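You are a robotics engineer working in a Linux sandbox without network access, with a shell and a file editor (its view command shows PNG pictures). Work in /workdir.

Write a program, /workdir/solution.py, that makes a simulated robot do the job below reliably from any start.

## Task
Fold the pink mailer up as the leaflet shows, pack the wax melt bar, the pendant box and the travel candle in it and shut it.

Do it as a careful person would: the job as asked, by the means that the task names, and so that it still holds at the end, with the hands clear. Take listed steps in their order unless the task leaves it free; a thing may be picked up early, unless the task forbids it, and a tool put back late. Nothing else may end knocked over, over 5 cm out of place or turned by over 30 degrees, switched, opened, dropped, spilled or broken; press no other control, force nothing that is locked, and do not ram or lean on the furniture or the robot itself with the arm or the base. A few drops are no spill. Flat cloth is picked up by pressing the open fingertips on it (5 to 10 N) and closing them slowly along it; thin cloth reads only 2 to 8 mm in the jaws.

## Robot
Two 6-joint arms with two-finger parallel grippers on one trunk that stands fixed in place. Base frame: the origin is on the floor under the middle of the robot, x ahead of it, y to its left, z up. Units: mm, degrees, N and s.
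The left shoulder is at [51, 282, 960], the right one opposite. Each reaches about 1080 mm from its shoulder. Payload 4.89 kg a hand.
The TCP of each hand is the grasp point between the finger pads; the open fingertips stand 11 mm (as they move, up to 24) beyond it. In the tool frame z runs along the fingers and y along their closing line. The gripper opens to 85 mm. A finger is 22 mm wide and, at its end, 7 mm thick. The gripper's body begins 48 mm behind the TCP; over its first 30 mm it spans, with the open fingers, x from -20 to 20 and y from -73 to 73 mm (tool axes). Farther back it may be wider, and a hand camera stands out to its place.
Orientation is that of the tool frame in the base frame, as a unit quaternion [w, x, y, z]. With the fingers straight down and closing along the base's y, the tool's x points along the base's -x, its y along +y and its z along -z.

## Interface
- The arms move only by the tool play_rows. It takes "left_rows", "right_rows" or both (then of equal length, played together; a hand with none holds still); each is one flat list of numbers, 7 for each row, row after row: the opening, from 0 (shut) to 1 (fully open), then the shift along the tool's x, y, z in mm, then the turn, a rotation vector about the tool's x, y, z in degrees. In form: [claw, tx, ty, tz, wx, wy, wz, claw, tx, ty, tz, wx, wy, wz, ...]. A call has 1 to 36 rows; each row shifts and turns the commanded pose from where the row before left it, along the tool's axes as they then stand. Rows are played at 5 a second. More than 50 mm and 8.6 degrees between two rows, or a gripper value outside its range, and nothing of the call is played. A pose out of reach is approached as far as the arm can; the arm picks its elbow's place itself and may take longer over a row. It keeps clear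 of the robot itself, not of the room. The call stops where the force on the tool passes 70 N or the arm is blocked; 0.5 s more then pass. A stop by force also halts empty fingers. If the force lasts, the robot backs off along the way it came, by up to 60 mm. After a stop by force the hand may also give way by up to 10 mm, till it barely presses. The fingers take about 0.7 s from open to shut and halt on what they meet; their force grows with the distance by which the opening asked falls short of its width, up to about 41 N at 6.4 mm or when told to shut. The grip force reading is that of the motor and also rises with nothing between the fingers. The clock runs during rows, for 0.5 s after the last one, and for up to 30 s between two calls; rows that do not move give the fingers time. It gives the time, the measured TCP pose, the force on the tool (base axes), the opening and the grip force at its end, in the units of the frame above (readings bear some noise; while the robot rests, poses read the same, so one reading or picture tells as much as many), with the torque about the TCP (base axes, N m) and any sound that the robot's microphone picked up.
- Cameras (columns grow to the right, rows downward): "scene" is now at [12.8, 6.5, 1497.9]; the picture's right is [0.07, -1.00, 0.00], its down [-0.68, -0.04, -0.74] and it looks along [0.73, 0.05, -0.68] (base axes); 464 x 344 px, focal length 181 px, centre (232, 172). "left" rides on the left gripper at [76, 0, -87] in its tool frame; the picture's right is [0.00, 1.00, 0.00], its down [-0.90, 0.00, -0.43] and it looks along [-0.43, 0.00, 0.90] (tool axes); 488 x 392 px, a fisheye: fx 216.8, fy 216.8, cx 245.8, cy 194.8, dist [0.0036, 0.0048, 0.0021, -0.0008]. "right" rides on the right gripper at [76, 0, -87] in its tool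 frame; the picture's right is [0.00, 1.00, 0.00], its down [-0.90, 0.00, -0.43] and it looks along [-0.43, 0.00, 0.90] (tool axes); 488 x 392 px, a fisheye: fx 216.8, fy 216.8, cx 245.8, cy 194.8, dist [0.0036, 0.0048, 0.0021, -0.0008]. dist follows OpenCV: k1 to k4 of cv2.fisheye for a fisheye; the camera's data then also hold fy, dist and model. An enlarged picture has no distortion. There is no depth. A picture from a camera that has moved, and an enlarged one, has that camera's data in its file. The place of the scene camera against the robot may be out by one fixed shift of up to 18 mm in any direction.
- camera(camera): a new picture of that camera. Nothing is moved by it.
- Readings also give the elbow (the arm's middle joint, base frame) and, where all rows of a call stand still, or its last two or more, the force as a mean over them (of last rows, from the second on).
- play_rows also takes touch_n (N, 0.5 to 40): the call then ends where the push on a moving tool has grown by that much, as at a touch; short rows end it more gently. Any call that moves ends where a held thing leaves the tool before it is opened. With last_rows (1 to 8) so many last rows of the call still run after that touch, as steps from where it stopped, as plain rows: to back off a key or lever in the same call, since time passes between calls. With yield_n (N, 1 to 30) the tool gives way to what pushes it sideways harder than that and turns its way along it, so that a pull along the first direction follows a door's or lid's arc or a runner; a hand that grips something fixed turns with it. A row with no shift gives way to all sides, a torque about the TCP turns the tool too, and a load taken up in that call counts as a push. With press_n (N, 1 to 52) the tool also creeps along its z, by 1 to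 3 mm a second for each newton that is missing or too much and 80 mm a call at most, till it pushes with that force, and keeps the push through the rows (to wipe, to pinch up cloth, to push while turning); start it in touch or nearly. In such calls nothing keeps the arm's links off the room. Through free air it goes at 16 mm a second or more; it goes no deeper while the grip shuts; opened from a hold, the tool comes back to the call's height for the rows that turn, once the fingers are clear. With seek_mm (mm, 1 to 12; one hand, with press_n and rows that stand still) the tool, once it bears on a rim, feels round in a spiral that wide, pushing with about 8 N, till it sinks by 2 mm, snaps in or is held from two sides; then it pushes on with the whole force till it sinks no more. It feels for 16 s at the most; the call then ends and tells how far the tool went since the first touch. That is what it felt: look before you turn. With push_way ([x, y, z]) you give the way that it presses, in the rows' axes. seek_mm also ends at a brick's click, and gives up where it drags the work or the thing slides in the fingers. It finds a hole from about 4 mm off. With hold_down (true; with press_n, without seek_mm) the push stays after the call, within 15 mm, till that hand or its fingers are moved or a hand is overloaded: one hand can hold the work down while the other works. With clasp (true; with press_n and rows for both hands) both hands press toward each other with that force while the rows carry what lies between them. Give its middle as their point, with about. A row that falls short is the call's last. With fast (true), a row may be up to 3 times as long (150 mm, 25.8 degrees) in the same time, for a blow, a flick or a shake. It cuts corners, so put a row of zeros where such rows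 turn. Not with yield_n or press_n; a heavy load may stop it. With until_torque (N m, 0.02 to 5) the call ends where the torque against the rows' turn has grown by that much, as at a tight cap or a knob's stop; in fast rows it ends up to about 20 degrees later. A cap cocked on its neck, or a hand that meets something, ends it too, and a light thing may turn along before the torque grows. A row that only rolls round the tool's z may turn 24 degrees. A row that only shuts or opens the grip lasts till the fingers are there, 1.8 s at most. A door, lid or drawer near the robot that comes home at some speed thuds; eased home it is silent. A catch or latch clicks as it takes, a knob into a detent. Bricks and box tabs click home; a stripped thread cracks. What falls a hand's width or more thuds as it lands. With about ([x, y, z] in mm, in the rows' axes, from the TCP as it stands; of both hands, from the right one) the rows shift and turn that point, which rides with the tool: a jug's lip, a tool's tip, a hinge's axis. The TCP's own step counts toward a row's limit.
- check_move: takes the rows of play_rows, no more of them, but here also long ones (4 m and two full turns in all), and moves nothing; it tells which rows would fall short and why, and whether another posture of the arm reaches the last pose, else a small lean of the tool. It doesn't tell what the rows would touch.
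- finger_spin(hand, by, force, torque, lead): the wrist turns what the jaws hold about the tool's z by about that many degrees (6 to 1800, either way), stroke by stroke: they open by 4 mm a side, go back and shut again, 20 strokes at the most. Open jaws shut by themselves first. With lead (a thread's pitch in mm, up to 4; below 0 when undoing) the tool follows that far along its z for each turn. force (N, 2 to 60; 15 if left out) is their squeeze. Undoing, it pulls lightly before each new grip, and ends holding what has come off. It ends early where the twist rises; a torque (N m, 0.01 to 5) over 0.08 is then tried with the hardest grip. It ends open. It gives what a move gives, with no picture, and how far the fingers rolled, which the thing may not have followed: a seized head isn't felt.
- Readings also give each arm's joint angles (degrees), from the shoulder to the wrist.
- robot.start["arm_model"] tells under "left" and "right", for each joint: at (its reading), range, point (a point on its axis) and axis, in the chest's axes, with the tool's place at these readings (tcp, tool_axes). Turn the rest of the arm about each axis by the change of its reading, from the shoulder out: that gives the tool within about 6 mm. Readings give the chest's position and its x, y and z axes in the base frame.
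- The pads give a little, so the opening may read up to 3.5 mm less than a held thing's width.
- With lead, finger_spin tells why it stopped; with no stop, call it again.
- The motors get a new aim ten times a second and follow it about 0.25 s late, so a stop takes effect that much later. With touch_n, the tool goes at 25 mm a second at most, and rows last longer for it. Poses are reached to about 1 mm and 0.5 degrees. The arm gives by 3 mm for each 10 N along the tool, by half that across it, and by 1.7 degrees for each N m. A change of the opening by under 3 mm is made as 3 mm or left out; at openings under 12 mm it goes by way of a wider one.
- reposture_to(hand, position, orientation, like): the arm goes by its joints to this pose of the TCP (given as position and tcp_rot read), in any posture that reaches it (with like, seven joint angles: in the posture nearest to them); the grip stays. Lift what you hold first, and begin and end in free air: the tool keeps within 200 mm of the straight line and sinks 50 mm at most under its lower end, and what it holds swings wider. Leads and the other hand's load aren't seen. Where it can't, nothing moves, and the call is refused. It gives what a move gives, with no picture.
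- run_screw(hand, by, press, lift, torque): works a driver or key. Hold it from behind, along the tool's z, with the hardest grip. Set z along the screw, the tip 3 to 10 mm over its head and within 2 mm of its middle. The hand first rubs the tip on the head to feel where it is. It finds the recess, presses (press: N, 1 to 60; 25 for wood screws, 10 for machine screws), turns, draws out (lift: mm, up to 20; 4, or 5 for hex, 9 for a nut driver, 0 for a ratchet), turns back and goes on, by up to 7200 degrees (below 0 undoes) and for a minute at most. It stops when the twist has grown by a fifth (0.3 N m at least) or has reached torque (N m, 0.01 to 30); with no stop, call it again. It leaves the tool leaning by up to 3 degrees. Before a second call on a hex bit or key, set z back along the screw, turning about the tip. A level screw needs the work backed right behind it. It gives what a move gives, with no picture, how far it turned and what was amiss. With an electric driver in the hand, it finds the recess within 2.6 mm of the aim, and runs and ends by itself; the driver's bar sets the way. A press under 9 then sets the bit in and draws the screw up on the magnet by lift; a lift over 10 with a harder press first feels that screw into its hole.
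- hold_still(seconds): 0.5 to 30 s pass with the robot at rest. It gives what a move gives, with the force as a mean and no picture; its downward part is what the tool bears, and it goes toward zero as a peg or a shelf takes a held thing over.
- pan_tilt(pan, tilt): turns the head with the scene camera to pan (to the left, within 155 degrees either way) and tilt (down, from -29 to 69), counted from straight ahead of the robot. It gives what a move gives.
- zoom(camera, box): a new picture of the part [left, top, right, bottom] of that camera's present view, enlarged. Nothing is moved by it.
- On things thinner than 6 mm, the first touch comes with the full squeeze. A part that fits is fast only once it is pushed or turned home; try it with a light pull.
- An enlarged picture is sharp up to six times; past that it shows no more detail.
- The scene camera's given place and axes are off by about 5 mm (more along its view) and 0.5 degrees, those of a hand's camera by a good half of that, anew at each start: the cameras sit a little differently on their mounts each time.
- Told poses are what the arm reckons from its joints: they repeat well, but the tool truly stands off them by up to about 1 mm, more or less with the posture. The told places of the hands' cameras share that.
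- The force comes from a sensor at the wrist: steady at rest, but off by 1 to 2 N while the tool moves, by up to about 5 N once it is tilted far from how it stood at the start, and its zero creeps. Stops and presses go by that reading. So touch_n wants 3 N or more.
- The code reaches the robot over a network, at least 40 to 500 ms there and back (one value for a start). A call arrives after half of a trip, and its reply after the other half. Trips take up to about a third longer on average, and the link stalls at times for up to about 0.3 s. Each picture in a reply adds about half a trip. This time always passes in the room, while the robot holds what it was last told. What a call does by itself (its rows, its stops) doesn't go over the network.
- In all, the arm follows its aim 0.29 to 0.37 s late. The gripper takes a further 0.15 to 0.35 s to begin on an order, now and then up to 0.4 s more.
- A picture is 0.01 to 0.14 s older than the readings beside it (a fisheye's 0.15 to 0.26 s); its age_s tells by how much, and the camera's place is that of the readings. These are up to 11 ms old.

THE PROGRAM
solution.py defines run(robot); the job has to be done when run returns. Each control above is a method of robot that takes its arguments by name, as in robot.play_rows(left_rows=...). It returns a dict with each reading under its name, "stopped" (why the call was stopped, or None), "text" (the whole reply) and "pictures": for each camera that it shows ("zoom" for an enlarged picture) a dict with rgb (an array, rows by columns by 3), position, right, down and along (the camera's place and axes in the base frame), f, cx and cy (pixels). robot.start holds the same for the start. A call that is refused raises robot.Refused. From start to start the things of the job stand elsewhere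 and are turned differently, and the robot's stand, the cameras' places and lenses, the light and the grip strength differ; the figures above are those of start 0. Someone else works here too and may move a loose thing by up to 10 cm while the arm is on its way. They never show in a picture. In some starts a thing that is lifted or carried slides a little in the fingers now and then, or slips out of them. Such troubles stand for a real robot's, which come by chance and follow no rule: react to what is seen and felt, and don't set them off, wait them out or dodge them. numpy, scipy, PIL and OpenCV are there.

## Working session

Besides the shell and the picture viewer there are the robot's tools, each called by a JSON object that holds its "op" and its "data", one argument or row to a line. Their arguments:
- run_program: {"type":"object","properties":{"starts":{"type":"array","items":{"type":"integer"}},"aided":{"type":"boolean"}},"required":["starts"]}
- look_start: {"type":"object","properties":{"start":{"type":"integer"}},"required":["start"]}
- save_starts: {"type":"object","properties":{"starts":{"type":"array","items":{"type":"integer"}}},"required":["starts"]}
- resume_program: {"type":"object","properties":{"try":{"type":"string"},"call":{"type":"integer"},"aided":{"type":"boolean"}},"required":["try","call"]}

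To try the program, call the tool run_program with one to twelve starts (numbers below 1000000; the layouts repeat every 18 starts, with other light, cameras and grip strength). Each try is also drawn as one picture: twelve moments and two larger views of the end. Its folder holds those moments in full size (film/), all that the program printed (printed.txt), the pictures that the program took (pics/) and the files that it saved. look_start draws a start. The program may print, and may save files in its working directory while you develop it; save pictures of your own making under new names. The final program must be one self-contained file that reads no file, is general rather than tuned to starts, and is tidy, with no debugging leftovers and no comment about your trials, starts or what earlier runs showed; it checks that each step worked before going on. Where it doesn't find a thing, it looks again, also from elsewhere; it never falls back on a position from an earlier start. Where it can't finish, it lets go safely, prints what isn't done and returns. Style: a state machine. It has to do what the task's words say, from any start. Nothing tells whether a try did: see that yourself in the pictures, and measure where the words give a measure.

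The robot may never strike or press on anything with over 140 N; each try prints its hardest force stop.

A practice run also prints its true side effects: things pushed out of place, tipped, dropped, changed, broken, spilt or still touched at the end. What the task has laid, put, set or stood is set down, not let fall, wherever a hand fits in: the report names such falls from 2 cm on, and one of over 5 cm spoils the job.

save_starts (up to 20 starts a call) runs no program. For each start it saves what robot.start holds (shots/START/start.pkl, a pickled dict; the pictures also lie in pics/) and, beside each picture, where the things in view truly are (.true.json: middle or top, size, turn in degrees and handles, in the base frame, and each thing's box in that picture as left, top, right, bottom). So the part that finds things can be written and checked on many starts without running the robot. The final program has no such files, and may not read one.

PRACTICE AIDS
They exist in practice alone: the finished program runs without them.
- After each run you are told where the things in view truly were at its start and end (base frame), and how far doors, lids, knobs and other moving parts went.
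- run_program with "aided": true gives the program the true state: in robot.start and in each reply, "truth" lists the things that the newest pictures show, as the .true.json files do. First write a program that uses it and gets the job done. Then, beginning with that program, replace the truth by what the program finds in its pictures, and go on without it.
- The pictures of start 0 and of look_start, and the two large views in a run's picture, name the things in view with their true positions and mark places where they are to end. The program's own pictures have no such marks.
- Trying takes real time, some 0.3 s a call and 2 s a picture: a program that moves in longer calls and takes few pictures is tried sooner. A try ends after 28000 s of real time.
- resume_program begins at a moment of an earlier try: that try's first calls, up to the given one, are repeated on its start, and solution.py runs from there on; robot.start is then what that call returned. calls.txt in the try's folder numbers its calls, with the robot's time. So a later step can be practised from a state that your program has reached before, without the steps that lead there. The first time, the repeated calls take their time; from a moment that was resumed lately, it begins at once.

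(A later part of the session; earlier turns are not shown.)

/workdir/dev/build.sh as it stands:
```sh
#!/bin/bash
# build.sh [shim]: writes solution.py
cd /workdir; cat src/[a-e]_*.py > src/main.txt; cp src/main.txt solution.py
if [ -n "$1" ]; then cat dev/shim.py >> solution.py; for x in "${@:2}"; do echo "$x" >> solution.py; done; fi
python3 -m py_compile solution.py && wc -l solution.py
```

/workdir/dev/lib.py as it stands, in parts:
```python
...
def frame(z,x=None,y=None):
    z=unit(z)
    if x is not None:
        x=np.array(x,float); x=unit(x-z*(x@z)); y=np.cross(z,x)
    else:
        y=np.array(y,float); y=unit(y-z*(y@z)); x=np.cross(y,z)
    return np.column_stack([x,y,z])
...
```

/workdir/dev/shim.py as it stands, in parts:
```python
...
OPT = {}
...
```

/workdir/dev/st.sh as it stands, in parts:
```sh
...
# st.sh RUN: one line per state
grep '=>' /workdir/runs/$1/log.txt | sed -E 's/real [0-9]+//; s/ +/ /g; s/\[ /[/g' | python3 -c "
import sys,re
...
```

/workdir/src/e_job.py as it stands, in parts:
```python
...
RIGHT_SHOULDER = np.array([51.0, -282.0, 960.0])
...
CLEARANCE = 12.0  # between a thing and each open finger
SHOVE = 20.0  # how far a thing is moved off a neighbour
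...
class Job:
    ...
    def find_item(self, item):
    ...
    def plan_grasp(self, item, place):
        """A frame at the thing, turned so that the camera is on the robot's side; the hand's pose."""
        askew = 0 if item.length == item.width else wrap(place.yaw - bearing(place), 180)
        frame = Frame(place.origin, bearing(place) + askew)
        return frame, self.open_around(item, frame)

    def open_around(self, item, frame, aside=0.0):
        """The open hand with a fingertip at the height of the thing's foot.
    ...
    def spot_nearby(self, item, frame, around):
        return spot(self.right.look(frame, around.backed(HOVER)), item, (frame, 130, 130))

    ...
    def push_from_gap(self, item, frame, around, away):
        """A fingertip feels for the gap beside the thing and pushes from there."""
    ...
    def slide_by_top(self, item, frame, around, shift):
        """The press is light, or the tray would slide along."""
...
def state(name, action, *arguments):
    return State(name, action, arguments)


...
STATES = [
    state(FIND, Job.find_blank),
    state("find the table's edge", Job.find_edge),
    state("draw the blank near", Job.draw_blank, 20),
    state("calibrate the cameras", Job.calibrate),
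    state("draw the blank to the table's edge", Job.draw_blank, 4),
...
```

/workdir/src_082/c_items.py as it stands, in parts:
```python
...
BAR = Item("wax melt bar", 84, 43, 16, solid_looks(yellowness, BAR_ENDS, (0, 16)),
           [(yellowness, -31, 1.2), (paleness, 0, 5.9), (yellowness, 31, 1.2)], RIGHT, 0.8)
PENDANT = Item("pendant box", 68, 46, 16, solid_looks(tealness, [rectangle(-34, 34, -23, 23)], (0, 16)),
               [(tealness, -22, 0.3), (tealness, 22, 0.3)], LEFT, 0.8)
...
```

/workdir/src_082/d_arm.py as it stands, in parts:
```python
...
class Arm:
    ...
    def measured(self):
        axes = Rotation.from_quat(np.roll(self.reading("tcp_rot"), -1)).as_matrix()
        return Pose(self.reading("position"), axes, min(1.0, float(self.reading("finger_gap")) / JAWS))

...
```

```bash
cd /workdir; cat > dev/pk.sh <<'E'
#!/bin/bash
# pk.sh RUN : compact packing log
grep -v -E 'search|align|check_move|camera' /workdir/runs/$1*/log.txt | sed -E 's/play_rows //; s/ +/ /g; s/\[ /[/g; s/ candle\[[^]]*\][-0-9]*t[0-9]*//; s/stopped in row [0-9]+ \(right hand\): the force on the tool changed.*/touch/; s/ grip 0//' | cut -c1-${2:-150}
E
chmod +x dev/pk.sh; dev/pk.sh 086 | head -36; grep '^=>' runs/086*/log.txt | cut -c1-120
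```

```text
== take the wax melt bar (after call 167)
 168 513s r 12r tips[129.3 -340.2 229.7] F[0.5 0.3 -0.1] gap 84.9 | melt[271. -310. 12.]-78t0 box[209. -302. 12.]-85t0
 175 518s r 12r tips[258.6 -308.8 97.3] F[0.9 -0.3 -0.1] gap 66.7 | melt[271. -310. 12.]-78t0 box[209. -302. 12.]-85t0
 182 521s r 3r tips[266.4 -308.8 42.5] F[0. -0.1 -0.3] gap 66.7 | melt[270. -310. 12.]-78t0 box[208. -302. 12.]-85t0
 183 524s r 8r tips[268.2 -309.1 23. ] F[1. 0.5 2.2] gap 67.2 touch_n=6 | melt[270. -310. 12.]-78t0 box[208. -302. 12.]-85t0 touch
 184 526s r 6r tips[267.8 -308.9 22.5] F[-0.6 -1.2 5.9] gap 68.1 grip 2 press_n=6 | melt[270. -310. 12.]-78t0 box[208. -302. 12.]-85t0
 185 528s r 4r tips[261.3 -309.9 96.8] F[-0.1 0.1 -0.2] gap 66.7 | melt[270. -310. 12.]-78t0 box[207. -302. 12.]-85t0
 197 532s r 3r tips[278.7 -306.8 40.8] F[0.2 -0.2 -0.7] gap 66.7 | melt[270. -310. 12.]-78t0 box[207. -302. 12.]-85t0
 198 536s r 12r tips[280. -306.7 23.2] F[0. -0.4 -1. ] gap 66.7 touch_n=3 | melt[270. -310. 12.]-78t0 box[207. -302. 12.]-85t0
 199 539s r 8r tips[299.9 -302.4 25.7] F[-0.3 -1.4 1.1] gap 67.2 grip 1 | melt[288. -306. 12.]-78t0 box[207. -302. 12.]-85t0
 200 541s r 6r tips[249.7 -311.8 100. ] F[0.5 -0.3 -0.8] gap 66.7 | melt[288. -306. 12.]-78t0 box[207. -302. 12.]-85t0
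=> take the wax melt bar: False 541s real 80 melt[288. -306. 12.]-78t0 box[207. -302. 12.]-85t0 box [695. 169.] 0 z742 t0 err [1.7 -0.9 0.5] -0.3
== take the wax melt bar (after call 200)
 201 544s r 12r tips[130. -340.4 229.5] F[0.1 0.2 0.3] gap 84.9 | melt[288. -306. 12.]-78t0 box[207. -302. 12.]-85t0
 210 550s r 12r tips[273.5 -306. 98.6] F[0. -0.1 -0.5] gap 66.7 | melt[288. -306. 12.]-78t0 box[207. -302. 12.]-85t0
 220 554s r 3r tips[281.6 -305. 44.9] F[-0.2 -0.2 -0.8] gap 67.2 | melt[288. -306. 12.]-78t0 box[207. -302. 12.]-85t0
 221 556s r 8r tips[287.5 -304.7 16.2] F[-0.4 -0.1 -0.4] gap 66.7 touch_n=6 | melt[288. -306. 12.]-78t0 box[207. -302. 12.]-85t0
 222 559s r 11r tips[287.6 -304.3 10.3] F[0.3 -0.6 -0.2] gap 67.2 touch_n=3.5 | melt[288. -306. 12.]-78t0 box[207. -302. 12.]-85t0 touch
 223 560s r 1r tips[287.4 -305.2 13.8] F[0.2 -1.2 -0.7] gap 67.2 | melt[288. -306. 12.]-78t0 box[207. -302. 12.]-85t0
 224 563s r 1r tips[288.2 -304.5 8.9] F[1.1 0. 1.2] gap 44.4 grip 16 | melt[287. -306. 12.]-78t0 box[207. -302. 12.]-85t0
 225 564s r 2r tips[288. -304.6 8.9] F[0.7 -1.2 1.4] gap 44.4 grip 15 | melt[287. -306. 12.]-78t0 box[207. -302. 12.]-85t0
 226 566s r 4r tips[282. -306.2 42.4] F[0.5 -0.8 -1.6] gap 44.4 grip 16 | melt[281. -307. 46.]-78t0 box[207. -302. 12.]-85t0
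=> take the wax melt bar: True 566s real 145 melt[281. -307. 46.]-78t0 box[207. -302. 12.]-85t0 box [695. 169.] 0 z742 t0 err [1.7 -0.9 0.5] -0.3
== lay the wax melt bar in (after call 226)
 227 569s r 11r tips[0.1 -229.8 37.1] F[0.1 -0.3 -0.8] gap 44.4 grip 15 | melt[-1. -231. 40.]0t11 box[207. -302. 12.]-85t0
 228 570s r 3r tips[0.2 -230.2 36.9] F[0.4 -0.5 -0.6] gap 44.4 grip 16 | melt[0. -231. 40.]0t11 box[207. -302. 12.]-85t0
 230 574s r 11r tips[3. -7.6 88.7] F[-0.1 -0.6 -0.9] gap 44.4 grip 16 | melt[4. -9. 92.]0t10 box[207. -302. 12.]-85t0
 231 578s r 15r tips[5.9 -15.7 20.1] F[-0.4 -0.2 -0.5] gap 44.4 grip 16 touch_n=6 | melt[6. -17. 23.]0t10 box[207. -302. 12.]-85t0
 232 580s r 15r tips[5.7 -16.1 11.8] F[-0.4 -0.2 -0.9] gap 44.4 grip 15 touch_n=3.5 | melt[6. -17. 15.]0t10 box[207. -302. 12.]-85t0 touch
 233 582s r 1r tips[5.8 -16. 12.7] F[-0.5 -0.6 -0.2] gap 51.5 | melt[6. -17. 11.]0t0 box[207. -302. 12.]-85t0
 234 584s r 4r tips[5.2 -7.9 35.1] F[-0.2 -0.6 0.1] gap 51.5 | melt[6. -17. 11.]0t0 box[207. -302. 12.]-85t0
 235 586s r 6r tips[-4.3 -37.7 164.6] F[0.1 -0.3 0.3] gap 51.5 | melt[6. -17. 11.]0t0 box[207. -302. 12.]-85t0
 236 590s r 14r tips[10. -105.2 229.7] F[0.2 -0.2 -0.3] gap 0.0 grip 20 | melt[6. -17. 11.]0t0 box[207. -302. 12.]-85t0
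=> lay the wax melt bar in: True 590s real 197 melt[6. -17. 11.]0t0 box[207. -302. 12.]-85t0 box [695. 169.] 0 z741 t0 err [0.6 -0.9 0.5] 0.3
== push the wax melt bar aside (after call 237)
 238 595s r 19r tips[5.9 13.7 34. ] F[0.2 -0.9 -0.2] gap 0.0 grip 20 | melt[7. -17. 11.]0t0 box[207. -302. 12.]-85t0
=> take the wax melt bar: False 541s real 80 melt[ 288. -306.   12.]-78t0 box[ 207. -302.   12.]-85t0 candle[ 124. -315.
=> take the wax melt bar: True 566s real 145 melt[ 281. -307.   46.]-78t0 box[ 207. -302.   12.]-85t0 candle[ 124. -315.
=> lay the wax melt bar in: True 590s real 197 melt[  6. -17.  11.]0t0 box[ 207. -302.   12.]-85t0 candle[ 124. -315.   
=> push the wax melt bar aside: True 609s real 246 melt[  7. -52.  11.]0t0 box[ 207. -302.   12.]-85t0 candle[ 124. -315
```

```bash
cd /workdir; ls runs | tail -4
cat > /tmp/far.py <<'E'
def setup(job):
    global SHOVE
    job.right.aim=job.right.measured(); job.left.aim=job.left.measured()
    place=job.find_item(BAR); frame,around=job.plan_grasp(BAR,place); place=job.spot_nearby(BAR,frame,around); frame,around=job.plan_grasp(BAR,place)
    away=np.sign((frame.origin-RIGHT_SHOULDER)@frame.axes[:,1]); SHOVE=50.0
    job.push_from_gap(BAR,frame,job.open_around(BAR,frame,away*(CLEARANCE+SHOVE)),away); SHOVE=20.0
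OPT.update(resume='/workdir/runs/084_start5266/s167.pkl',first='take the wax melt bar',last='take the wax melt bar',setup=setup)
E
sed -i 's/^        packing = any.*XXXX//' dev/shim.py; dev/build.sh shim "$(cat /tmp/far.py)"
```

```text
084_start5247
084_start5266
085_start5266
086_start5266
1576 solution.py
```

{"op": "resume_program", "data": {
  "try": "083_start5266",
  "call": 194,
  "aided": true
}}

```text
start 5266: the program ran to its end; ended at 588 s after 100 calls; force stops 0; side effects: order mailer left roll is still touched; order melts is still touched; picture: runs/087_start5266/film.png
truly, at the start (base frame, mm): pink mailer middle [768.0, 226.0, 741.0], turned -123.0 degrees; wax melt bar middle [986.0, -119.0, 752.0], turned -78.0 degrees; pink mailer inside top [771.0, 224.0, 743.0], turned -123.0 degrees; pendant box middle [902.0, -133.0, 752.0], turned -85.0 degrees; travel candle middle [819.0, -146.0, 752.0], turned -75.0 degrees; pink mailer front wall middle [694.0, 274.0, 741.0], turned to 0.0 degrees (shut 90.0, open 0.0); pink mailer right front ear middle [633.0, 179.0, 741.0], turned to -0.0 degrees (shut 90.0, open 0.0); pink mailer left front ear middle [758.0, 369.0, 741.0], turned to -0.0 degrees (shut 90.0, open 0.0); pink mailer right outer wall middle [698.0, 120.0, 741.0], turned to -0.0 degrees (shut 90.0, open 0.0); pink mailer right wall top middle [678.0, 89.0, 741.0], turned to 0.0 degrees (shut 90.0, open 0.0); pink mailer right inner wall middle [658.0, 58.0, 741.0], turned to 0.0 degrees (shut 90.0, open 0.0); pink mailer left outer wall middle [838.0, 333.0, 741.0], turned to -0.0 degrees (shut 90.0, open 0.0); pink mailer left wall top middle [858.0, 364.0, 741.0], turned to 0.0 degrees (shut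 90.0, open 0.0); pink mailer back wall middle [842.0, 178.0, 741.0], turned to -0.0 degrees (shut 90.0, open 0.0); pink mailer right back ear middle [778.0, 84.0, 741.0], turned to 0.0 degrees (shut 90.0, open 0.0); pink mailer left inner wall middle [878.0, 395.0, 741.0], turned to 0.0 degrees (shut 90.0, open 0.0)
truly, at the end (base frame, mm): pink mailer middle [695.0, 169.0, 741.0], turned -90.0 degrees; wax melt bar middle [990.0, -135.0, 785.0], turned -80.0 degrees; pendant box middle [902.0, -133.0, 752.0], turned -85.0 degrees; travel candle middle [818.0, -146.0, 752.0], turned -75.0 degrees; pink mailer left wall top middle [694.0, 259.0, 810.0], turned to 87.1 degrees (shut 90.0, open 0.0); pink mailer left outer wall middle [694.0, 263.0, 776.0], turned to 89.9 degrees (shut 90.0, open 0.0); pink mailer left inner wall middle [694.0, 255.0, 776.0], turned to 92.3 degrees (shut 90.0, open 0.0); pink mailer left lid wing middle [760.0, 277.0, 860.0], turned to 0.0 degrees (shut 90.0, open 0.0); order tray middle [902.0, -133.0, 745.0], turned -81.0 degrees; pink mailer front wall middle [641.0, 169.0, 775.0], turned to 89.9 degrees (shut 90.0, open 0.0); pink mailer back wall middle [749.0, 170.0, 776.0], turned to 89.7 degrees (shut 90.0, open 0.0); pink mailer lid middle [760.0, 170.0, 861.0], turned to -12.3 degrees (shut 90.0, open 0.0); pink mailer tuck flap middle [779.0, 170.0, 941.0], turned to -0.1 degrees (shut 90.0, open 0.0); pink mailer right wall top middle [695.0, 79.0, 810.0], turned to 88.1 degrees (shut 90.0, open 0.0); pink mailer right inner wall middle [695.0, 83.0, 776.0], turned to 91.3 degrees (shut 90.0, open 0.0); pink mailer right front ear middle [665.0, 79.0, 774.0], turned to 89.5 degrees (shut 90.0, open 0.0)
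truly, parts that move: pink mailer front wall turns from 90 (shut) to 0 (open) degrees: 0 at the start, 0 to 89.9 on the way, 89.9 at the end; pink mailer right front ear turns from 90 (shut) to 0 (open) degrees: -0 at the start, -0 to 89.5 on the way, 89.5 at the end; pink mailer left front ear turns from 90 (shut) to 0 (open) degrees: -0 at the start, -0 to 89.6 on the way, 89.6 at the end; pink mailer right outer wall turns from 90 (shut) to 0 (open) degrees: -0 at the start, -0 to -0 on the way, -0 at the end; pink mailer right wall top turns from 90 (shut) to 0 (open) degrees: 0 at the start, 0 to 88.2 on the way, 88.1 at the end; pink mailer right inner wall turns from 90 (shut) to 0 (open) degrees: 0 at the start, 0 to 91.3 on the way, 91.3 at the end; pink mailer left outer wall turns from 90 (shut) to 0 (open) degrees: -0 at the start, -0 to 89.9 on the way, 89.9 at the end; pink mailer left wall top turns from 90 (shut) to 0 (open) degrees: 0 at the start, 0 to 87.1 on the way, 87.1 at the end
Did not manage to take the wax melt bar (try 1).
The mailer is folded, packed and shut.
```

```bash
cd /workdir; R=$(ls runs | tail -1); echo $R; dev/pk.sh $R 130 | sed -E 's/ box\[[^]]*\][-0-9]*t[0-9]*//' | head -60
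```

```text
087_start5266
 168 513s r 12r tips[129.3 -340.2 229.7] F[0.5 0.3 -0.1] gap 84.9 | RFE=90 RBE=90 F=90 B=90 LO=90 LT=87 RT=88 LI=92 RI=91 lid=-12
 175 518s r 12r tips[258.6 -308.8 97.3] F[0.9 -0.3 -0.1] gap 66.7 | LFE=90 RFE=90? LBE=90 RBE=90? F=90 B=90 LO=90 LT=87 RT=88? LI=
 197 525s r 3r tips[276.9 -306.5 46.7] F[0.5 -0.7 -1.1] gap 66.7 | LFE=90? RFE=90 LBE=90? RBE=90? F=90 B=90 LO=90 LT=87 RT=88 LI=9
 198 528s r 12r tips[277.1 -307. 29.7] F[0.3 -0.7 -0.2] gap 66.7 touch_n=3 | LFE=90? RFE=90 LBE=90? RBE=90? F=90 B=90 LO=90 LT=87 
 199 533s r 18r tips[327.1 -294.9 31.9] F[-0.7 -0.8 2.7] gap 67.6 grip 1 | LFE=90? RFE=90 LBE=90? RBE=90? F=90 B=90 LO=90 LT=87 RT
 200 535s r 8r tips[238.7 -315.3 101.7] F[0.9 -0.3 -1. ] gap 66.7 | LFE=90? RFE=90 LBE=90? RBE=90? F=90 B=90 LO=90 LT=87 RT=88 LI=
== take the wax melt bar (after call 200)
 201 539s r 12r tips[130.8 -339.6 231.4] F[-0.1 -0.2 -0.9] gap 85.1 | melt[315. -301. 12.]-81t0
 215 546s r 13r tips[289.5 -303.2 100.9] F[0. -0.2 -0.2] gap 66.7 | melt[315. -301. 12.]-81t0
 229 551s r 5r tips[313.8 -300.4 29. ] F[0.2 -0.2 -0.7] gap 0.0 grip 20 | melt[315. -301. 12.]-81t0
 230 554s r 11r tips[314. -299.7 19.8] F[0.7 0.2 0.9] gap 0.0 grip 20 touch_n=3 | melt[315. -301. 12.]-81t0 box[208. -302. 12.]-85
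 231 555s r 3r tips[313.9 -299.8 19.7] F[0.7 0.3 2.4] gap 0.0 grip 20 press_n=2 | melt[315. -301. 12.]-81t0 box[208. -302. 12.]-85
 232 557s r 4r tips[303.2 -301.8 19.7] F[2.4 0.1 4.2] gap 0.0 grip 19 press_n=2 | melt[304. -303. 12.]-81t0 box[207. -302. 12.]-85
 233 560s r 5r tips[278.9 -305.7 106.6] F[0.1 -1.1 -0.6] gap 0.0 grip 19 | melt[304. -303. 12.]-81t0
=> take the wax melt bar: False 560s real 114 melt[304. -303. 12.]-81t0 box [695. 169.] 0 z742 t0 err [1.
== take the wax melt bar (after call 233)
 234 563s r 13r tips[130.9 -339.5 230.6] F[-0.1 -0.6 -0.2] gap 85.1 | melt[304. -303. 12.]-81t0
 246 570s r 13r tips[281.1 -304.3 100.8] F[0.5 -0.3 -0.3] gap 67.2 | melt[304. -303. 12.]-81t0
 261 576s r 3r tips[295.8 -303.1 47.3] F[0.4 -0.3 -0.5] gap 67.2 | melt[304. -303. 12.]-81t0
 262 578s r 8r tips[301.8 -302.4 18.9] F[0.1 -0.7 -0.1] gap 67.2 touch_n=6 | melt[304. -303. 12.]-81t0
 263 581s r 11r tips[302.1 -302. 12.3] F[-0.2 -0.4 0. ] gap 67.2 grip 1 touch_n=3.5 | melt[304. -303. 12.]-81t0 box[207. -302. 12.
 264 582s r 1r tips[303. -302.1 14.3] F[0.4 -0.3 -0.3] gap 67.2 | melt[304. -303. 12.]-81t0
 265 584s r 1r tips[303.8 -302.1 10.2] F[0.2 -0.6 1.7] gap 44.9 grip 16 | melt[303. -303. 12.]-80t0
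 266 586s r 2r tips[303.8 -302. 10.2] F[0.3 -0.1 1.9] gap 44.9 grip 16 | melt[303. -303. 12.]-80t0
 267 588s r 4r tips[295.8 -303.3 42.9] F[0.2 0.2 -1.8] gap 44.9 grip 16 | melt[295. -304. 45.]-80t0
=> take the wax melt bar: True 588s real 181 melt[295. -304. 45.]-80t0 box [695. 169.] 0 z741 t0 err [1.7
LFE=90? RFE=90 LBE=90? RBE=90? F=90 B=90 LO=90 LT=87 RT=88 LI=92 RI=91 lid=-12 melt[295. -304. 45.]-80t0
```

```bash
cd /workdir
cat > /tmp/crowd.py <<'E'
def setup(job):
    job.right.aim=job.right.measured(); job.left.aim=job.left.measured()
def crowd(job):
    place=job.find_item(PENDANT); frame,around=job.plan_grasp(PENDANT,place)
    job.slide_by_top(PENDANT,frame,around,-23*np.sign((frame.origin-RIGHT_SHOULDER)@frame.axes[:,1])); return True
STATES.insert([s.name for s in STATES].index('take the pendant box'),state('crowd the pendant box',crowd))
OPT.update(resume='/workdir/runs/084_start5266/s167.pkl',first='take the wax melt bar',setup=setup)
E
dev/build.sh shim "$(cat /tmp/crowd.py)"
```

```text
1576 solution.py
```

{"op": "resume_program", "data": {
  "try": "083_start5266",
  "call": 194,
  "aided": true
}}

```text
start 5266: the program ran to its end; ended at 961 s after 222 calls; force stops 0; side effects: none; picture: runs/088_start5266/film.png
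truly, at the start (base frame, mm): pink mailer middle [768.0, 226.0, 741.0], turned -123.0 degrees; wax melt bar middle [986.0, -119.0, 752.0], turned -78.0 degrees; pink mailer inside top [771.0, 224.0, 743.0], turned -123.0 degrees; pendant box middle [902.0, -133.0, 752.0], turned -85.0 degrees; travel candle middle [819.0, -146.0, 752.0], turned -75.0 degrees; pink mailer front wall middle [694.0, 274.0, 741.0], turned to 0.0 degrees (shut 90.0, open 0.0); pink mailer right front ear middle [633.0, 179.0, 741.0], turned to -0.0 degrees (shut 90.0, open 0.0); pink mailer left front ear middle [758.0, 369.0, 741.0], turned to -0.0 degrees (shut 90.0, open 0.0); pink mailer right outer wall middle [698.0, 120.0, 741.0], turned to -0.0 degrees (shut 90.0, open 0.0); pink mailer right wall top middle [678.0, 89.0, 741.0], turned to 0.0 degrees (shut 90.0, open 0.0); pink mailer right inner wall middle [658.0, 58.0, 741.0], turned to 0.0 degrees (shut 90.0, open 0.0); pink mailer left outer wall middle [838.0, 333.0, 741.0], turned to -0.0 degrees (shut 90.0, open 0.0); pink mailer left wall top middle [858.0, 364.0, 741.0], turned to 0.0 degrees (shut 90.0, open 0.0); pink mailer back wall middle [842.0, 178.0, 741.0], turned to -0.0 degrees (shut 90.0, open 0.0); pink mailer right back ear middle [778.0, 84.0, 741.0], turned to 0.0 degrees (shut 90.0, open 0.0); pink mailer left inner wall middle [878.0, 395.0, 741.0], turned to 0.0 degrees (shut 90.0, open 0.0)
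truly, at the end (base frame, mm): pink mailer middle [696.0, 169.0, 741.0], turned -90.0 degrees; pink mailer right wall top middle [696.0, 79.0, 810.0], turned to 88.1 degrees (shut 90.0, open 0.0); pink mailer right outer wall middle [696.0, 76.0, 776.0], turned to 89.6 degrees (shut 90.0, open 0.0); pink mailer right lid wing middle [698.0, 89.0, 782.0], turned to 92.3 degrees (shut 90.0, open 0.0); pink mailer left wall top middle [697.0, 260.0, 810.0], turned to 87.2 degrees (shut 90.0, open 0.0); pink mailer left outer wall middle [697.0, 263.0, 776.0], turned to 89.6 degrees (shut 90.0, open 0.0); pink mailer left inner wall middle [697.0, 256.0, 776.0], turned to 92.2 degrees (shut 90.0, open 0.0); pink mailer lid middle [697.0, 169.0, 807.0], turned to 91.4 degrees (shut 90.0, open 0.0); pink mailer front wall middle [642.0, 170.0, 775.0], turned to 89.3 degrees (shut 90.0, open 0.0); order tray middle [903.0, -133.0, 745.0], turned -81.0 degrees
truly, parts that move: pink mailer front wall turns from 90 (shut) to 0 (open) degrees: 0 at the start, 0 to 90 on the way, 89.3 at the end; pink mailer right front ear turns from 90 (shut) to 0 (open) degrees: -0 at the start, -0 to 90 on the way, 90 at the end; pink mailer left front ear turns from 90 (shut) to 0 (open) degrees: -0 at the start, -0 to 89.7 on the way, 89.7 at the end; pink mailer right outer wall turns from 90 (shut) to 0 (open) degrees: -0 at the start, -0 to 89.6 on the way, 89.6 at the end; pink mailer right wall top turns from 90 (shut) to 0 (open) degrees: 0 at the start, 0 to 88.2 on the way, 88.1 at the end; pink mailer right inner wall turns from 90 (shut) to 0 (open) degrees: 0 at the start, 0 to 91.3 on the way, 91.2 at the end; pink mailer left outer wall turns from 90 (shut) to 0 (open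) degrees: -0 at the start, -0 to 90.3 on the way, 89.6 at the end; pink mailer left wall top turns from 90 (shut) to 0 (open) degrees: 0 at the start, 0 to 87.2 on the way, 87.2 at the end
Did not manage to take the wax melt bar (try 1).
Did not manage to take the pendant box (try 1).
The mailer is folded, packed and shut.
```

```bash
cd /workdir; R=$(ls runs | tail -1); echo $R; grep '^=>' runs/$R/log.txt | sed -E 's/ +/ /g; s/ real [0-9]+//; s/ box \[[0-9].*//' | cut -c1-140
```

```text
088_start5266
=> take the wax melt bar: False 540s melt[ 289. -305. 12.]-77t0 box[ 207. -302. 12.]-85t0 candle[ 124. -315. 12.]-75t0
=> take the wax melt bar: True 565s melt[ 282. -306. 45.]-77t0 box[ 207. -302. 12.]-85t0 candle[ 124. -315. 12.]-75t0
=> lay the wax melt bar in: True 588s melt[ 4. -17. 11.]0t0 box[ 207. -302. 12.]-85t0 candle[ 124. -315. 12.]-75t0
=> push the wax melt bar aside: True 609s melt[ 5. -52. 11.]0t0 box[ 207. -302. 12.]-85t0 candle[ 124. -315. 12.]-75t0
=> crowd the pendant box: True 627s melt[ 5. -52. 11.]0t0 box[ 184. -304. 12.]-85t0 candle[ 124. -315. 12.]-75t0
=> take the pendant box: False 654s melt[ 5. -52. 11.]0t0 box[ 205. -303. 12.]-85t0 candle[ 124. -315. 12.]-75t0
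=> take the pendant box: True 676s melt[ 5. -52. 11.]0t0 box[ 205. -302. 46.]-85t0 candle[ 124. -315. 12.]-75t0
=> lay the pendant box in: True 701s melt[ 5. -52. 11.]0t0 box[ 9. 15. 11.]0t0 candle[ 124. -315. 12.]-75t0
=> push the pendant box aside: True 740s melt[ 5. -52. 11.]0t0 box[10. 51. 11.]-1t0 candle[ 124. -315. 12.]-75t0
=> take the travel candle: True 761s melt[ 5. -52. 11.]0t0 box[10. 51. 11.]-1t0 candle[ 125. -317. 47.]-74t0
=> lay the travel candle in: True 784s melt[ 5. -52. 11.]0t0 box[10. 51. 11.]-1t0 candle[ 2. -2. 11.]-82t0
=> fold the right wing: True 818s LFE=90? RFE=90? LBE=90 RBE=90? F=90 B=89 LO=90 RO=90? LT=87 RT=88 LI=92 RI=91? lid=-15 RW=92
=> pass the rim to the right hand: True 840s LFE=90? RFE=90 LBE=90? RBE=90 F=90 B=89 LO=90? RO=90? LT=87 RT=88 LI=92? RI=91 lid=-15 RW=92
=> fold the left wing: True 870s LFE=90? RFE=90? LBE=90? RBE=90? F=90 B=89 LO=90 RO=90? LT=87 RT=88 LI=92 RI=91 lid=-14 LW=92 RW=92
=> fold the tuck flap: True 903s LFE=90? RFE=90? LBE=90? RBE=90? F=90 B=89 LO=90 RO=90? LT=87 RT=88 LI=92 RI=91 lid=-14 LW=92 RW=92 T=65
=> shut the lid: True 943s LFE=90? RFE=90? LBE=90? RBE=90? F=89 B=91 LO=90 RO=90? LT=87 RT=88 LI=92 RI=91 lid=91 LW=92 RW=92 T=88
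=> clear the hands: True 961s LFE=90? RFE=90? LBE=90 RBE=90? F=89 B=91? LO=90 RO=90? LT=87 RT=88 LI=92 RI=91 lid=91 LW=92 RW=92 T=88
```

```bash
cd /workdir; dev/build.sh; awk 'length>110' solution.py | wc -l; grep -cE 'truth|pickle|shim|OPT' solution.py; python3 -m pyflakes solution.py 2>&1 | head -3; cp solution.py solution_089.py; rm -rf src_089; cp -r src src_089
```

```text
1490 solution.py
0
0
python3.13: No module named pyflakes
```

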